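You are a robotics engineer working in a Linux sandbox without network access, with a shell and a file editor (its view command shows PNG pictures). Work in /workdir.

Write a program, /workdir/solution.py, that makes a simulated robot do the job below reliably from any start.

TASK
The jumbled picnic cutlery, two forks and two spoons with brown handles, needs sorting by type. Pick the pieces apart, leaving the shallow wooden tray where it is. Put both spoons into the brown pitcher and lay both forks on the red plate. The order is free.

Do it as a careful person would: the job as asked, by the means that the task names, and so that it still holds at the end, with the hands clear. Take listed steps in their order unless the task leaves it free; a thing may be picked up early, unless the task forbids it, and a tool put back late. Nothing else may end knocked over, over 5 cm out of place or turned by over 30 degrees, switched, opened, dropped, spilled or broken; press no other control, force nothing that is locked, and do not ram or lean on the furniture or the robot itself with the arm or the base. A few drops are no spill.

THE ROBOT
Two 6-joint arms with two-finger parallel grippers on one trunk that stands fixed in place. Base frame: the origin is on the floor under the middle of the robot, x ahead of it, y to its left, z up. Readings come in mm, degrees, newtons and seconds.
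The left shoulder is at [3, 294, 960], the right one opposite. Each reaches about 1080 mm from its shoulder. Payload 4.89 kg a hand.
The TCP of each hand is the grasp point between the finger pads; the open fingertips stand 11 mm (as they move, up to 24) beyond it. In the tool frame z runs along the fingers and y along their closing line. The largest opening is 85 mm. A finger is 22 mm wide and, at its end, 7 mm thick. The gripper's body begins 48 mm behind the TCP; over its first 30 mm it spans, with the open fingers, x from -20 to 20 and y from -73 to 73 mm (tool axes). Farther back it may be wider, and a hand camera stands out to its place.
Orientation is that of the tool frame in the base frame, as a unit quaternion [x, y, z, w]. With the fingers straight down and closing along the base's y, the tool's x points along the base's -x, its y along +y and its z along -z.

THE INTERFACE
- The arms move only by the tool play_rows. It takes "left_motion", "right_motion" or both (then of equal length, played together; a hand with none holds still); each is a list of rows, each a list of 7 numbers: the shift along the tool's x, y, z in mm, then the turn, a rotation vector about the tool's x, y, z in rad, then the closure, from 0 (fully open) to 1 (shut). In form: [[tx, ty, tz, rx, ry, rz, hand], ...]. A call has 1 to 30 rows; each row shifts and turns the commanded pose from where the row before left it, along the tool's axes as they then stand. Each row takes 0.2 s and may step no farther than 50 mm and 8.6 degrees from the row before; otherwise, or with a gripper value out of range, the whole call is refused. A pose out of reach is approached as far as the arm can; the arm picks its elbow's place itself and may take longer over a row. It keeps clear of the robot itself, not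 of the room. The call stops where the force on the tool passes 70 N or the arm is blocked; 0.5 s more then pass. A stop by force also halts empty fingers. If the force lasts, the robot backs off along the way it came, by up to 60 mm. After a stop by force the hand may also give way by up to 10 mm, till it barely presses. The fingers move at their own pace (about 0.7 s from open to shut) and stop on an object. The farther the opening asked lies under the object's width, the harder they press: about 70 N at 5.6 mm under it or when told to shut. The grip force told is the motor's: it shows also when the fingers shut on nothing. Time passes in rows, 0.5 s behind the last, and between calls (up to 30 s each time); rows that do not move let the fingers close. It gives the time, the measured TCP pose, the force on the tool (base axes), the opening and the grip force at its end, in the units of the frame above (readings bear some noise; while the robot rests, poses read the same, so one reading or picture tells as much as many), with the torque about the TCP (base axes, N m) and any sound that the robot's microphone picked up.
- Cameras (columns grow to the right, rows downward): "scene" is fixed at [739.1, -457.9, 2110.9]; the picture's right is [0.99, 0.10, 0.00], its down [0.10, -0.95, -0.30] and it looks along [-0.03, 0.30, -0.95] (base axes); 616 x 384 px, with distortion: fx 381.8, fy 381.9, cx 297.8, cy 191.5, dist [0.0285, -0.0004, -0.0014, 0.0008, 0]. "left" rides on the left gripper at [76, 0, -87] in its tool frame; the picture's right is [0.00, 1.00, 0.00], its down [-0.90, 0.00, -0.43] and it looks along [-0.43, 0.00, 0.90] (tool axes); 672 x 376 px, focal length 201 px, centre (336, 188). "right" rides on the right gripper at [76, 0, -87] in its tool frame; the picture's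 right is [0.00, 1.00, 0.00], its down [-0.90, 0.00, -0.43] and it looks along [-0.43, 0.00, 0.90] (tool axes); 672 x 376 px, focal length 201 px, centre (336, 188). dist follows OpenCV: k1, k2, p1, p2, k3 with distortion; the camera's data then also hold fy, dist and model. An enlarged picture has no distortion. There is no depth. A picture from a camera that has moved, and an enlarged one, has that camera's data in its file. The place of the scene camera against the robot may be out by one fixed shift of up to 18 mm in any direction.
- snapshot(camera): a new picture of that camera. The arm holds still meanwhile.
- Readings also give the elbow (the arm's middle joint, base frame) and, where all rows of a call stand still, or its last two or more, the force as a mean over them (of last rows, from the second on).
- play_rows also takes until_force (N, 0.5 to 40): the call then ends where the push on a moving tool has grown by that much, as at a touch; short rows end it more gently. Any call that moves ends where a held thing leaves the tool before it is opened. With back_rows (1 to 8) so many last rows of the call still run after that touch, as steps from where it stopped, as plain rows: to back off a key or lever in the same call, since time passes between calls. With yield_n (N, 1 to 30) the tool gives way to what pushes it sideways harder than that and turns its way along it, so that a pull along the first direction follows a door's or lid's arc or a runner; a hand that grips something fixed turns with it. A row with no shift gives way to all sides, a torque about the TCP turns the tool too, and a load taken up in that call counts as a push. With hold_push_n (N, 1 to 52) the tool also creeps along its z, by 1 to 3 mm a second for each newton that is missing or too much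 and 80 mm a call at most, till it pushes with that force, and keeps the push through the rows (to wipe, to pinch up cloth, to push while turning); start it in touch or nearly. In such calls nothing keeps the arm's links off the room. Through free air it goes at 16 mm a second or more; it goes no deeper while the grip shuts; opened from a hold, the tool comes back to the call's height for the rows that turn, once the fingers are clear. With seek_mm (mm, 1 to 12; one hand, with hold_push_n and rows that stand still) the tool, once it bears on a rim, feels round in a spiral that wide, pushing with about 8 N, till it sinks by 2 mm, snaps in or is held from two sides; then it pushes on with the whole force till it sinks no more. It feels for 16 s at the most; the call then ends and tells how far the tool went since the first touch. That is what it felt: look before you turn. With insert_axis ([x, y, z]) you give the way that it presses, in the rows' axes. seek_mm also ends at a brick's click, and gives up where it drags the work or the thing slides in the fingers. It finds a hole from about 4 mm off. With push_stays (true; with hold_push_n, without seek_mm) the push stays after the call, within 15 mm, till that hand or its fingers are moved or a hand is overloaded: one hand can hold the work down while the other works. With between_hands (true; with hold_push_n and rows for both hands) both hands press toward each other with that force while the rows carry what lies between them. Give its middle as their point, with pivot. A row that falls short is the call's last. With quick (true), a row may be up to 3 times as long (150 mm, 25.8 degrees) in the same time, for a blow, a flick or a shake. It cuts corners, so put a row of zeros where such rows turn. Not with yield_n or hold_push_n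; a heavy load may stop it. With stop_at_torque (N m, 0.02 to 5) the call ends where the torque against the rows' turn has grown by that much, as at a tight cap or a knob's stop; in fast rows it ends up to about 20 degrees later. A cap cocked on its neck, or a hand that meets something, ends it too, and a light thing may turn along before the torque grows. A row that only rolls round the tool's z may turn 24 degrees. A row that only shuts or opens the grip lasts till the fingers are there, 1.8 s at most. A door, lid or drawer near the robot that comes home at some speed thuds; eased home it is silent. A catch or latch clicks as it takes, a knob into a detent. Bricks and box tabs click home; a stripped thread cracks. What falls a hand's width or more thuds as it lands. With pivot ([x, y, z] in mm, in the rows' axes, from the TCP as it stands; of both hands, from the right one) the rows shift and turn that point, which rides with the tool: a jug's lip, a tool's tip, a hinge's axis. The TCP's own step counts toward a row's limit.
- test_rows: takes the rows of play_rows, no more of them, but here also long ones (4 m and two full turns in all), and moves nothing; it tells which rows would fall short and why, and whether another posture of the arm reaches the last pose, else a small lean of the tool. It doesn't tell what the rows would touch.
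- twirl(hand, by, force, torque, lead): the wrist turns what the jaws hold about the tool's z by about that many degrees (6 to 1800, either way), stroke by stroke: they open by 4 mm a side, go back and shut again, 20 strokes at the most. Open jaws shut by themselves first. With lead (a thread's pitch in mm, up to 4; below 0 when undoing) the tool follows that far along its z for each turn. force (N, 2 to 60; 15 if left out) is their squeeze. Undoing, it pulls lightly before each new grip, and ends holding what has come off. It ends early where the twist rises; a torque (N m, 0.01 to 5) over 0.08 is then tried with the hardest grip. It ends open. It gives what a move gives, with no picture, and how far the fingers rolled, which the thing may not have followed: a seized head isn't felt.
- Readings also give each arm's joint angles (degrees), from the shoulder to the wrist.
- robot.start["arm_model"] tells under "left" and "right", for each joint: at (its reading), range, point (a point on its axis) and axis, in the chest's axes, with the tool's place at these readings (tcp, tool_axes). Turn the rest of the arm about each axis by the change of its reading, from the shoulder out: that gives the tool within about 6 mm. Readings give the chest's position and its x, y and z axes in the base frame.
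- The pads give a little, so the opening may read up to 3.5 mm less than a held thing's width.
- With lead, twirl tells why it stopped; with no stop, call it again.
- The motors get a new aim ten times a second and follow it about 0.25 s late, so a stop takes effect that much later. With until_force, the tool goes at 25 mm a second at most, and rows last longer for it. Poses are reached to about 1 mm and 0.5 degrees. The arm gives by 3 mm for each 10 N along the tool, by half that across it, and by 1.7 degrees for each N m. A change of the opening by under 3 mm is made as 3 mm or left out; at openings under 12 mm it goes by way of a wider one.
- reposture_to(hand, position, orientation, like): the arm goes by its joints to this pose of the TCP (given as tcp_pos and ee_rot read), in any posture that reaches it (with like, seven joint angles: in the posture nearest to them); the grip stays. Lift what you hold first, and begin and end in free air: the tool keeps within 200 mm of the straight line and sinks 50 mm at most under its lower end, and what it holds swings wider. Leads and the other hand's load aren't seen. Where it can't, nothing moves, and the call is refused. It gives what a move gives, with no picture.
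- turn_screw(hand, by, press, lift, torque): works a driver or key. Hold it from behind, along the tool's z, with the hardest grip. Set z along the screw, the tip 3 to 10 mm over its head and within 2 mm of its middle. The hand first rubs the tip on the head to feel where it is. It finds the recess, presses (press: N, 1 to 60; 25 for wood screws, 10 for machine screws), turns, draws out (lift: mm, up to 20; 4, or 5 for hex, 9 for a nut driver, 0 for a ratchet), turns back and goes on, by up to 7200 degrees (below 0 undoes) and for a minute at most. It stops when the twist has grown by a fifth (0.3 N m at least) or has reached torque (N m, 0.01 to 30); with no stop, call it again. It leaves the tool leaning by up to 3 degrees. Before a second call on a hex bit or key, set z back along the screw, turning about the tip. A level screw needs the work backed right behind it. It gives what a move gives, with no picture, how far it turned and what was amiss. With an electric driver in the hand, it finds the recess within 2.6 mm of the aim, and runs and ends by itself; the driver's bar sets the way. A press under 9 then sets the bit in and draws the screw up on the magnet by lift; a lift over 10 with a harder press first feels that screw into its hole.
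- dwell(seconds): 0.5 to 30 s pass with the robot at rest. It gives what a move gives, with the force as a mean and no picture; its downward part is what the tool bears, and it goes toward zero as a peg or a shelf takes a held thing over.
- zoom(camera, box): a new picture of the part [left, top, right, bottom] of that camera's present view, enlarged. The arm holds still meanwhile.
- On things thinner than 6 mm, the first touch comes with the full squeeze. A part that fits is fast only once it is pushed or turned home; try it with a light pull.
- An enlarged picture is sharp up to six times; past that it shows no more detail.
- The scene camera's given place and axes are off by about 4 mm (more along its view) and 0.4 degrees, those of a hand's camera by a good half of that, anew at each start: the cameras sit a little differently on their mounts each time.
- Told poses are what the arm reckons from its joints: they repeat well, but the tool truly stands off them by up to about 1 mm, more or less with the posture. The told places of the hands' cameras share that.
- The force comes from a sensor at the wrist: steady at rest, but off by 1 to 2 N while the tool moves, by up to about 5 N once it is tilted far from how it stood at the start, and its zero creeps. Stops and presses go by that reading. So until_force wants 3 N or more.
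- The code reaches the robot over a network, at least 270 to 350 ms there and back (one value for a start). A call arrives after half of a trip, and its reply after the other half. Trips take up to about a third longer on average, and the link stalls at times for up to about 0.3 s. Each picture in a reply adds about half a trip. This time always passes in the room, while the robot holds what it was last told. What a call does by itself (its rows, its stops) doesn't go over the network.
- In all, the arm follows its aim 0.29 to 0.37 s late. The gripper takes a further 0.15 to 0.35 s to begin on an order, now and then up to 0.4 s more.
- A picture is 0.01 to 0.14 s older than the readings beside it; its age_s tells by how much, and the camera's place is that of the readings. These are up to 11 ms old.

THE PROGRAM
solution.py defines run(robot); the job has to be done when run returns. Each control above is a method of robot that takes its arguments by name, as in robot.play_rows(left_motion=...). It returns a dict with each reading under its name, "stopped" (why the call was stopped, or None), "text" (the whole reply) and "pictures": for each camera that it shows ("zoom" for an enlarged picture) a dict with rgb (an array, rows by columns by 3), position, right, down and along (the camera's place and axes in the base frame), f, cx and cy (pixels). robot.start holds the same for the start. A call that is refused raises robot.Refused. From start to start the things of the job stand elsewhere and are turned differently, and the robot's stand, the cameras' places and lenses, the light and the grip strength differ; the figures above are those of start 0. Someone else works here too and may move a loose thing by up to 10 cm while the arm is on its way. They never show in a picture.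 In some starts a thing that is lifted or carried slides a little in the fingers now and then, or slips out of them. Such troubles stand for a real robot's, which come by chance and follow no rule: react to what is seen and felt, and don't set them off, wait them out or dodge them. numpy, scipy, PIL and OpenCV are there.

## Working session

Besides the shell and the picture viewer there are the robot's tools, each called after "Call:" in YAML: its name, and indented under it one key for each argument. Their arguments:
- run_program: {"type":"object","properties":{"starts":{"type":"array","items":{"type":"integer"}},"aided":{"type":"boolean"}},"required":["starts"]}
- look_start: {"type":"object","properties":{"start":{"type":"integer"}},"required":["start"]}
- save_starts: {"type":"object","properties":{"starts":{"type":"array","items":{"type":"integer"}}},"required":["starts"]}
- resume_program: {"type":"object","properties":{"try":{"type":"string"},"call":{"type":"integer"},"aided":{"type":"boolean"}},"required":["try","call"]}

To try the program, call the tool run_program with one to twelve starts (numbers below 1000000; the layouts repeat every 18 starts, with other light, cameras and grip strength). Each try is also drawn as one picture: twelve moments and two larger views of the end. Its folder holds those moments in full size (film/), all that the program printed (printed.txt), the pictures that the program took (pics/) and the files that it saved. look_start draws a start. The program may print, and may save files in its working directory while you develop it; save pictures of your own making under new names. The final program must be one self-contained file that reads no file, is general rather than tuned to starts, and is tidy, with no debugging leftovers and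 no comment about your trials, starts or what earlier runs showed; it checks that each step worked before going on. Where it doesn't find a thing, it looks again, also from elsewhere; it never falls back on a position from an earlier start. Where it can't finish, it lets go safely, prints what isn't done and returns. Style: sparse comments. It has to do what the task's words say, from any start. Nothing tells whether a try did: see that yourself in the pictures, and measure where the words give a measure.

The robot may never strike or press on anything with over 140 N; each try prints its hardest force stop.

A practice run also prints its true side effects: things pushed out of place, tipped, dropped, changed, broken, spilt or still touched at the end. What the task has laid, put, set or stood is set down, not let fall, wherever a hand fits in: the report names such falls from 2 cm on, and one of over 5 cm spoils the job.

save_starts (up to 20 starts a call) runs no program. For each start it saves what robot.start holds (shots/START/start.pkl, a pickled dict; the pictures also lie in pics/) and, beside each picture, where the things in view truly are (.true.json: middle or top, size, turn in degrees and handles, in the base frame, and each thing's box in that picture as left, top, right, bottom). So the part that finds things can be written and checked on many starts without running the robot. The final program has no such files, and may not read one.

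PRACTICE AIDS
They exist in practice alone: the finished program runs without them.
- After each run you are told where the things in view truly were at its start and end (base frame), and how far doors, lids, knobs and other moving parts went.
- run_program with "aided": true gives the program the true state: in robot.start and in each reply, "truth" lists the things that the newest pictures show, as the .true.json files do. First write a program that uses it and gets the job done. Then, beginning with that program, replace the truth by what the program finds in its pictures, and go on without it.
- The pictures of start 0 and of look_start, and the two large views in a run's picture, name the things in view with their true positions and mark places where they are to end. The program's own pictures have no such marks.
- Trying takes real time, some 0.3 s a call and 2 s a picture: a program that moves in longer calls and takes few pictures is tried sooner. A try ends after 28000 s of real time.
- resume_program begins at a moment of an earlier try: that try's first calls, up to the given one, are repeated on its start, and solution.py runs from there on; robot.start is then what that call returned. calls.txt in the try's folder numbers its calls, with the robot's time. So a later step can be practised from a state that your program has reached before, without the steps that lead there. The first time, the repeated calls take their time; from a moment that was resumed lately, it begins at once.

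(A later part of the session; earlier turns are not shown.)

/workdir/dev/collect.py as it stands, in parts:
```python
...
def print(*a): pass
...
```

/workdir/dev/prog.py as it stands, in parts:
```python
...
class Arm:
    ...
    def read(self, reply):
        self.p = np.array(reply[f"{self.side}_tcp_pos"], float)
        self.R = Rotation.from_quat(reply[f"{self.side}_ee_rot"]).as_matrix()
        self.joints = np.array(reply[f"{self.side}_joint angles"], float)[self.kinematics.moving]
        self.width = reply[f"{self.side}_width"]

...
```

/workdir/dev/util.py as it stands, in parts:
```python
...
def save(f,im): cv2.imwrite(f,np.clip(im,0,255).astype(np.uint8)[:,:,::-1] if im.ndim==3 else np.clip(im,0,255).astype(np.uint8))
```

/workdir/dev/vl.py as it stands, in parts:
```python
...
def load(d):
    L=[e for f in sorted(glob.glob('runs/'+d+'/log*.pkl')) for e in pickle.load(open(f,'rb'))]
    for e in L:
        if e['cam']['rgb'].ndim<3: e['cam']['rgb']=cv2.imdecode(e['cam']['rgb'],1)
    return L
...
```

View /workdir/runs/022_start54002/film.png

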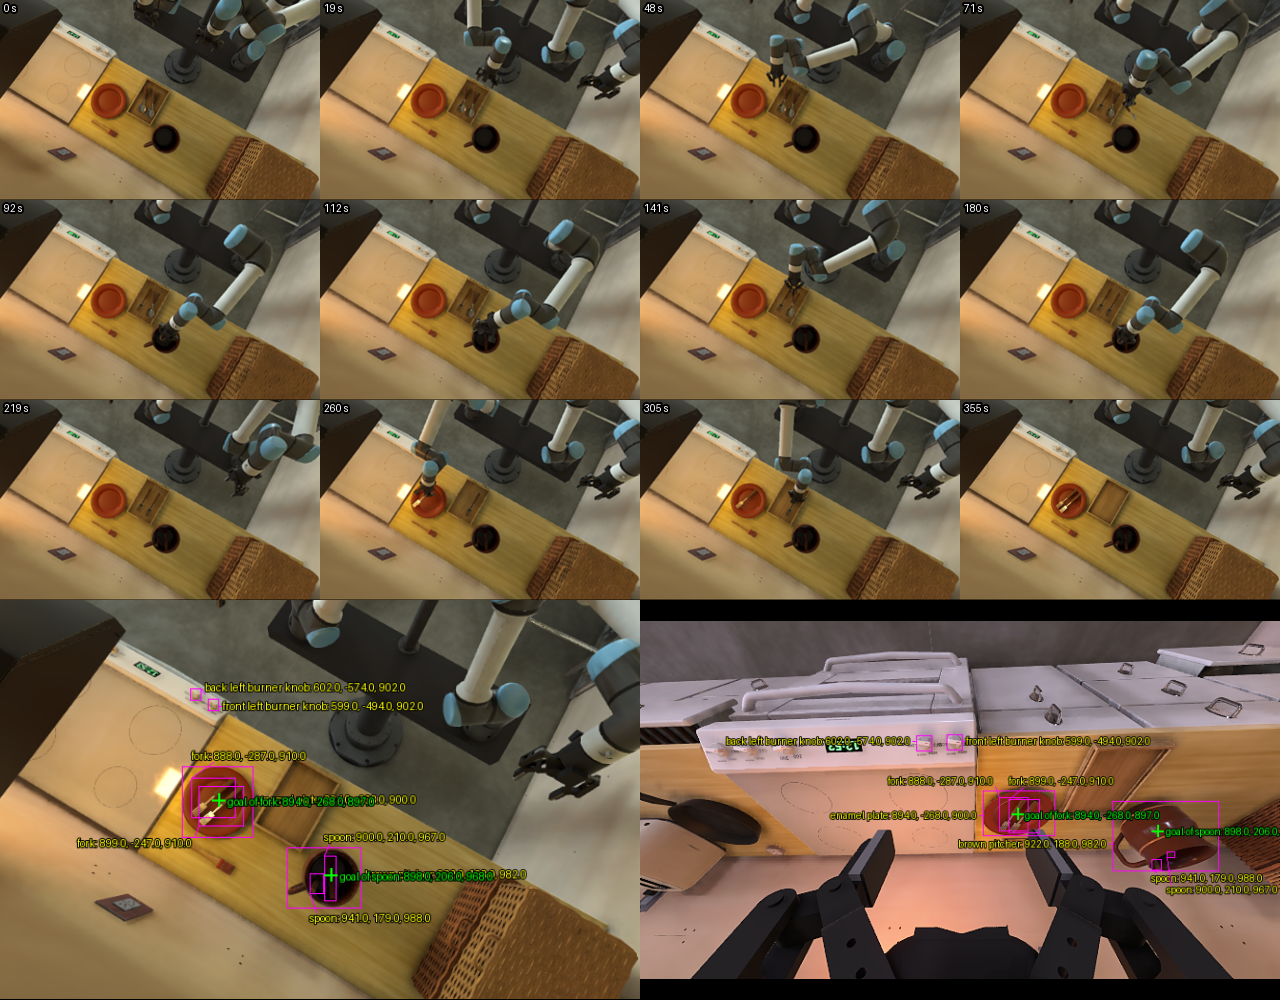

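```bash
cd /workdir; grep -n "^PITCHER\|^RIM_HEIGHT" solution.py; ls runs/022_start54002/pics | head -8; ls runs/022_start54002/pics | wc -l; head -c 500 $(ls runs/022_start54002/pics/*.json | sed -n 10p); echo; sed -n 70,80p runs/022_start54002/calls.txt | cut -c1-200; cat runs/022_*/calls.txt | grep -o 'stopped.*' | sed 's/[0-9.]\+/N/g' | cut -c1-110 | sort | uniq -c; grep -h -i 'left\b.*tool\|leaves\|lost\|held' runs/020_start7209/calls.txt | head -3 | cut -c1-250
```

```text
24:PITCHER_RADIUS, PITCHER_NECK, PITCHER_BELLY, PITCHER_DEPTH = 80.5, 68.0, 90.0, 177.0
25:RIM_HEIGHT = {"tray": 27.0, "plate": 18.0, "pitcher": 185.0}
801:PITCHER_STAGES = (PITCHER_DEPTH + HOVER, 115, 70, 30, 0)
000_left.json
000_left.png
000_right.json
000_right.png
000_scene.json
000_scene.png
004_left.json
004_left.png
98
{"position": [672.1, -95.9, 1123.2], "right": [0.4605, -0.8876, 0.0009], "down": [-0.8349, -0.4336, -0.3391], "along": [0.3014, 0.1555, -0.9408], "f": 364.7, "cx": 287.0, "cy": 267.0, "age_s": 0.03}
70 187.0 s play_rows
71 191.8 s play_rows
72 193.4 s play_rows
73 199.8 s play_rows
74 200.2 s zoom
75 204.5 s play_rows
76 204.9 s zoom
77 207.9 s play_rows
78 208.3 s zoom
79 218.6 s play_rows
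80 222.2 s play_rows
```

```bash
cd /workdir; cat > dev/t60.py <<'EOF'
import glob, json, numpy as np
from PIL import Image, ImageDraw
P={18017:(1064,240,982,-34),27003:(923,241,985,-37),36000:(1015,90,985,-43),45001:(1011,272,992,-41),54002:(922,188,982,-38),63005:(972,152,978,-41),72007:(998,226,984,-37),81009:(906,225,974,-35),90011:(911,315,984,-34),99013:(1023,239,992,-37),108014:(897,299,976,-34),117015:(1007,225,975,-45)}
W=Image.new('RGB',(1280,960)); E=Image.new('RGB',(1440,1200))
for k,(s,(x,y,z,yaw)) in enumerate(P.items()):
    m=np.array([x-32*np.cos(np.radians(yaw)),y-32*np.sin(np.radians(yaw)),z+92]); best=None
    for f in sorted(glob.glob(f'runs/022_start{s}/pics/*.json')):
        c=json.load(open(f))
        if 'position' not in c: continue
        d=m-c['position']; n=np.linalg.norm(d)
        if 215<n<245 and d@c['along']/n>0.98 and -d[2]/n>0.92: best=f
    im=Image.open(best[:-4]+'png').convert('RGB').resize((320,320)); im=im.point(lambda v:int(255*(v/255)**0.55))
    ImageDraw.Draw(im).text((4,4),f'{s} {best[-14:]}',fill=(0,255,0)); W.paste(im,(k%4*320,k//4*320))
    e=Image.open(sorted(glob.glob(f'runs/022_start{s}/film/*'))[-1]).convert('RGB').resize((480,300)); ImageDraw.Draw(e).text((4,4),str(s),fill=(0,255,0)); E.paste(e,(k%3*480,k//3*300))
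W.save('dev/pitchers22.png'); E.save('dev/ends22.png')
EOF
python3 dev/t60.py
```

```text
Traceback (most recent call last):
  File "/workdir/dev/t60.py", line 12, in <module>
    im=Image.open(best[:-4]+'png').convert('RGB').resize((320,320)); im=im.point(lambda v:int(255*(v/255)**0.55))
                  ~~~~^^^^^
TypeError: 'NoneType' object is not subscriptable
```

View /workdir/dev/pitchers22.png

```text
The path /workdir/dev/pitchers22.png does not exist. Please provide a valid path.
```

View /workdir/dev/ends22.png

```text
The path /workdir/dev/ends22.png does not exist. Please provide a valid path.
```

```bash
cd /workdir; python3 - <<'EOF'
import glob, json, numpy as np
x,y,z,yaw=(922,188,982,-38)
m=np.array([x-32*np.cos(np.radians(yaw)),y-32*np.sin(np.radians(yaw)),z+92])
for f in sorted(glob.glob('runs/022_start54002/pics/*.json'))[20:32]:
    c=json.load(open(f)); d=m-c['position']; n=np.linalg.norm(d); print(f[-14:],round(n),round(d@c['along']/n,2),round(-d[2]/n,2),c['f'])
EOF
```

```text
/075_zoom.json 331 0.46 0.15 364.7
/080_zoom.json 315 0.95 0.7 364.7
/081_left.json 315 0.95 0.7 200.8
/085_left.json 163 0.87 0.82 200.8
/087_left.json 130 0.94 0.69 200.8
/090_left.json 106 0.97 0.47 200.8
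/097_zoom.json 228 0.84 1.0 305.6
/100_zoom.json 341 0.5 0.42 324.0
/102_zoom.json 406 0.42 0.36 326.8
/109_zoom.json 349 0.17 0.18 344.7
/112_zoom.json 299 -0.03 -0.03 242.7
/120_zoom.json 302 0.11 0.1 292.6
```

```bash
cd /workdir; sed -i 's|d@c\[.along.\]/n>0.98|d@c["along"]/n>0.75|' dev/t60.py; python3 - <<'EOF'
s=open('dev/t60.py').read()
s=s.replace("im=Image.open(best[:-4]+'png').convert('RGB').resize((320,320));","c=json.load(open(best)); d=m-c['position']; u,v=(c['cx']+c['f']*(d@c['right'])/(d@c['along']),c['cy']+c['f']*(d@c['down'])/(d@c['along'])); r=c['f']*0.6; im=Image.open(best[:-4]+'png').convert('RGB').crop((u-r,v-r,u+r,v+r)).resize((320,320));")
open('dev/t60.py','w').write(s)
EOF
python3 dev/t60.py; ls dev/*22.png
```

```text
dev/ends22.png
dev/pitchers22.png
```

View /workdir/dev/pitchers22.png

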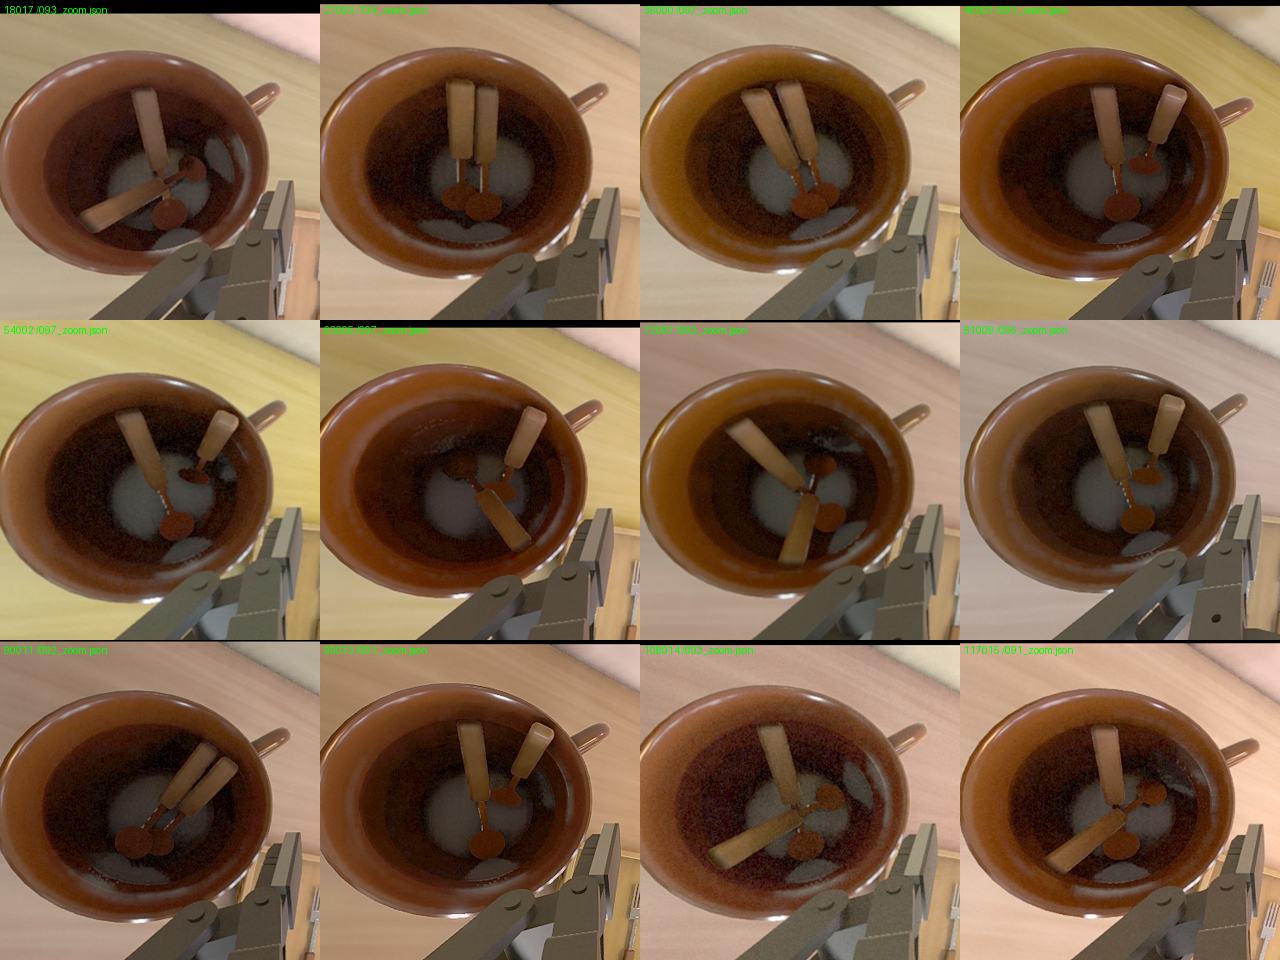

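View /workdir/dev/ends22.png

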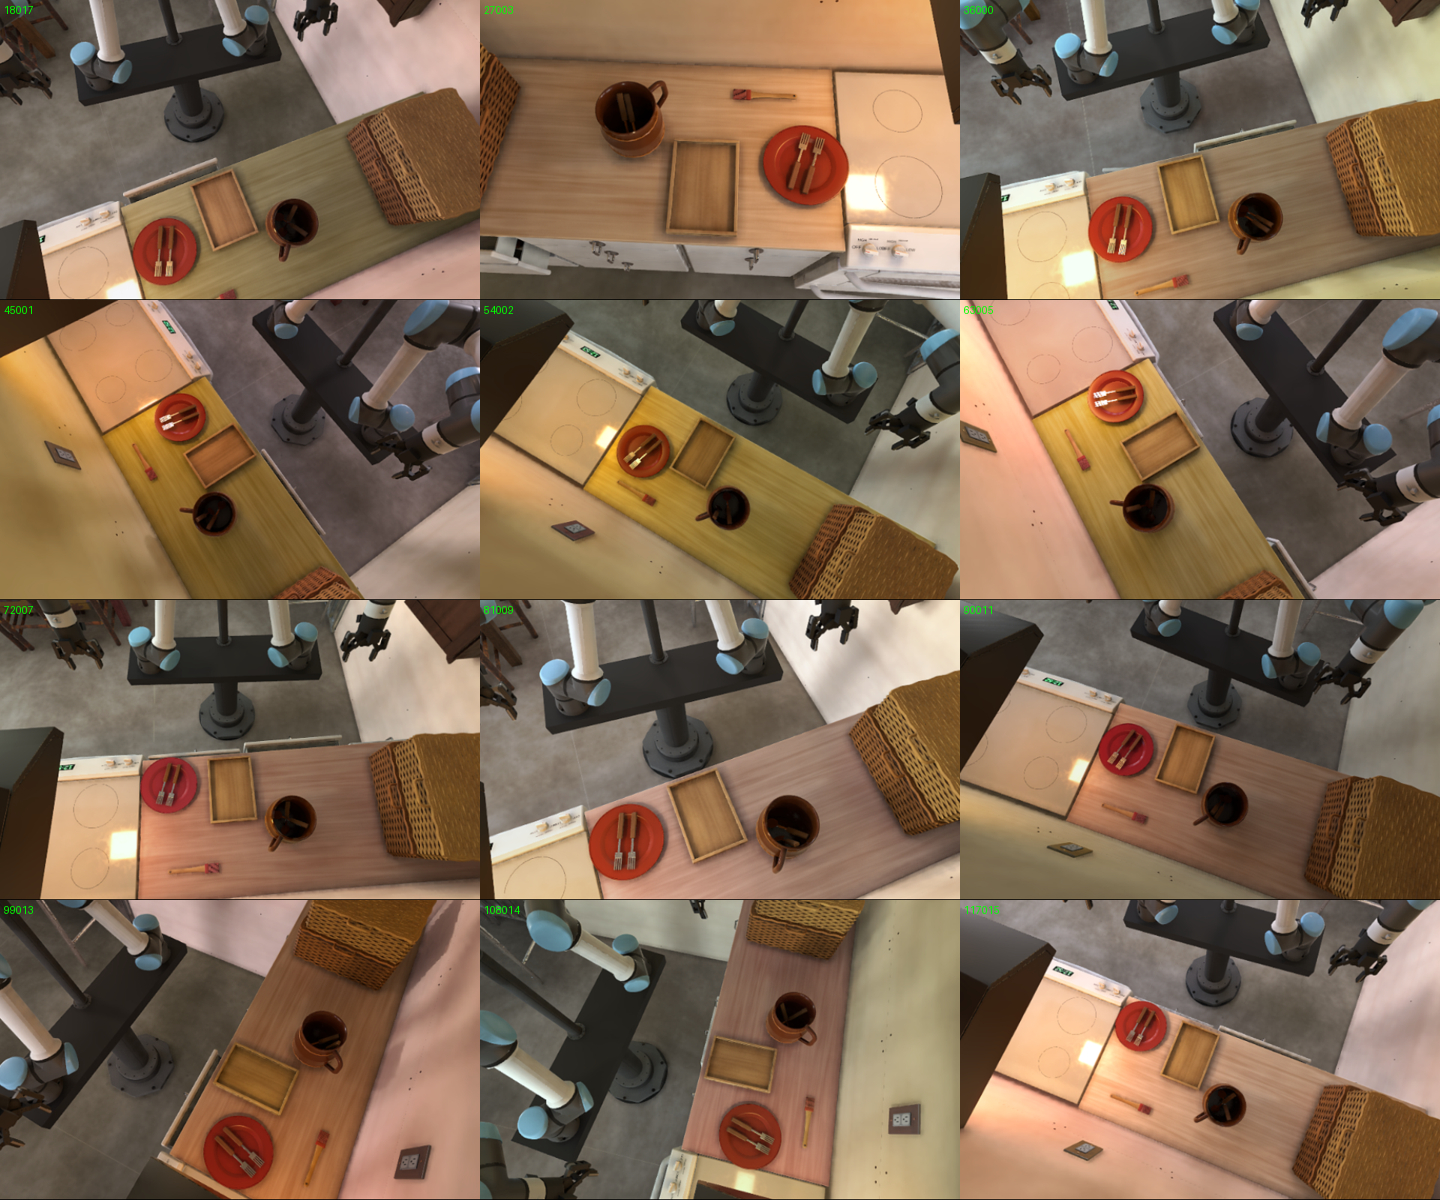

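```bash
cd /workdir; cmp solution.py runs/022_start117015/solution.py && echo same; awk 'length>120' solution.py; grep -n -i -E "truth|pickle|open\(|imwrite|np\.save|np\.load|harness|TODO|debug" solution.py; grep -n "print(" solution.py; grep -n "#" solution.py | grep -v -- '-----'; head -20 solution.py; python3 -m pyflakes solution.py 2>&1 | head
```

```text
same
1351:            print(f"Setback: {trouble}.")
1369:                print(f"Not done: {lacking[kind]} of the two {kind}s not seen {place}.")
1371:            print("Both spoons are in the pitcher and both forks lie on the plate.")
373:        # The inner edge of a wall is easily taken for the outer one.
790:# Lean and the camera's side (0 toward the head) make a style; along lists the places on the handle to try.
892:        # The tray's rim gives the counter's height. It is sought from above, as its floor passes for a lower rim.
937:        # One handle may hide the other.
1165:        # Close to the ground, touching it gives the depth better than the pictures do.
"""Sorts cutlery: two spoons go into the pitcher, two forks onto the plate.

Lengths are in mm and angles in degrees. Things are found by fitting their outlines to picture edges.
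"""
from collections import namedtuple
from dataclasses import dataclass, replace
from itertools import product

import cv2
import numpy as np
from scipy import fft
from scipy.spatial.transform import Rotation

UP = np.array([0.0, 0.0, 1.0])

KINDS = ("spoon", "fork")
HALF_LENGTH = 95.0
HANDLE_FRONT, HEAD_START = -5.0, 40.0
HANDLE_HALF_WIDTH, HANDLE_HALF_HEIGHT, NECK_HALF_WIDTH = 8.5, 5.5, 3.2
HEAD_HALF_WIDTH = {"spoon": 19.0, "fork": 11.5}
python3.13: No module named pyflakes
```

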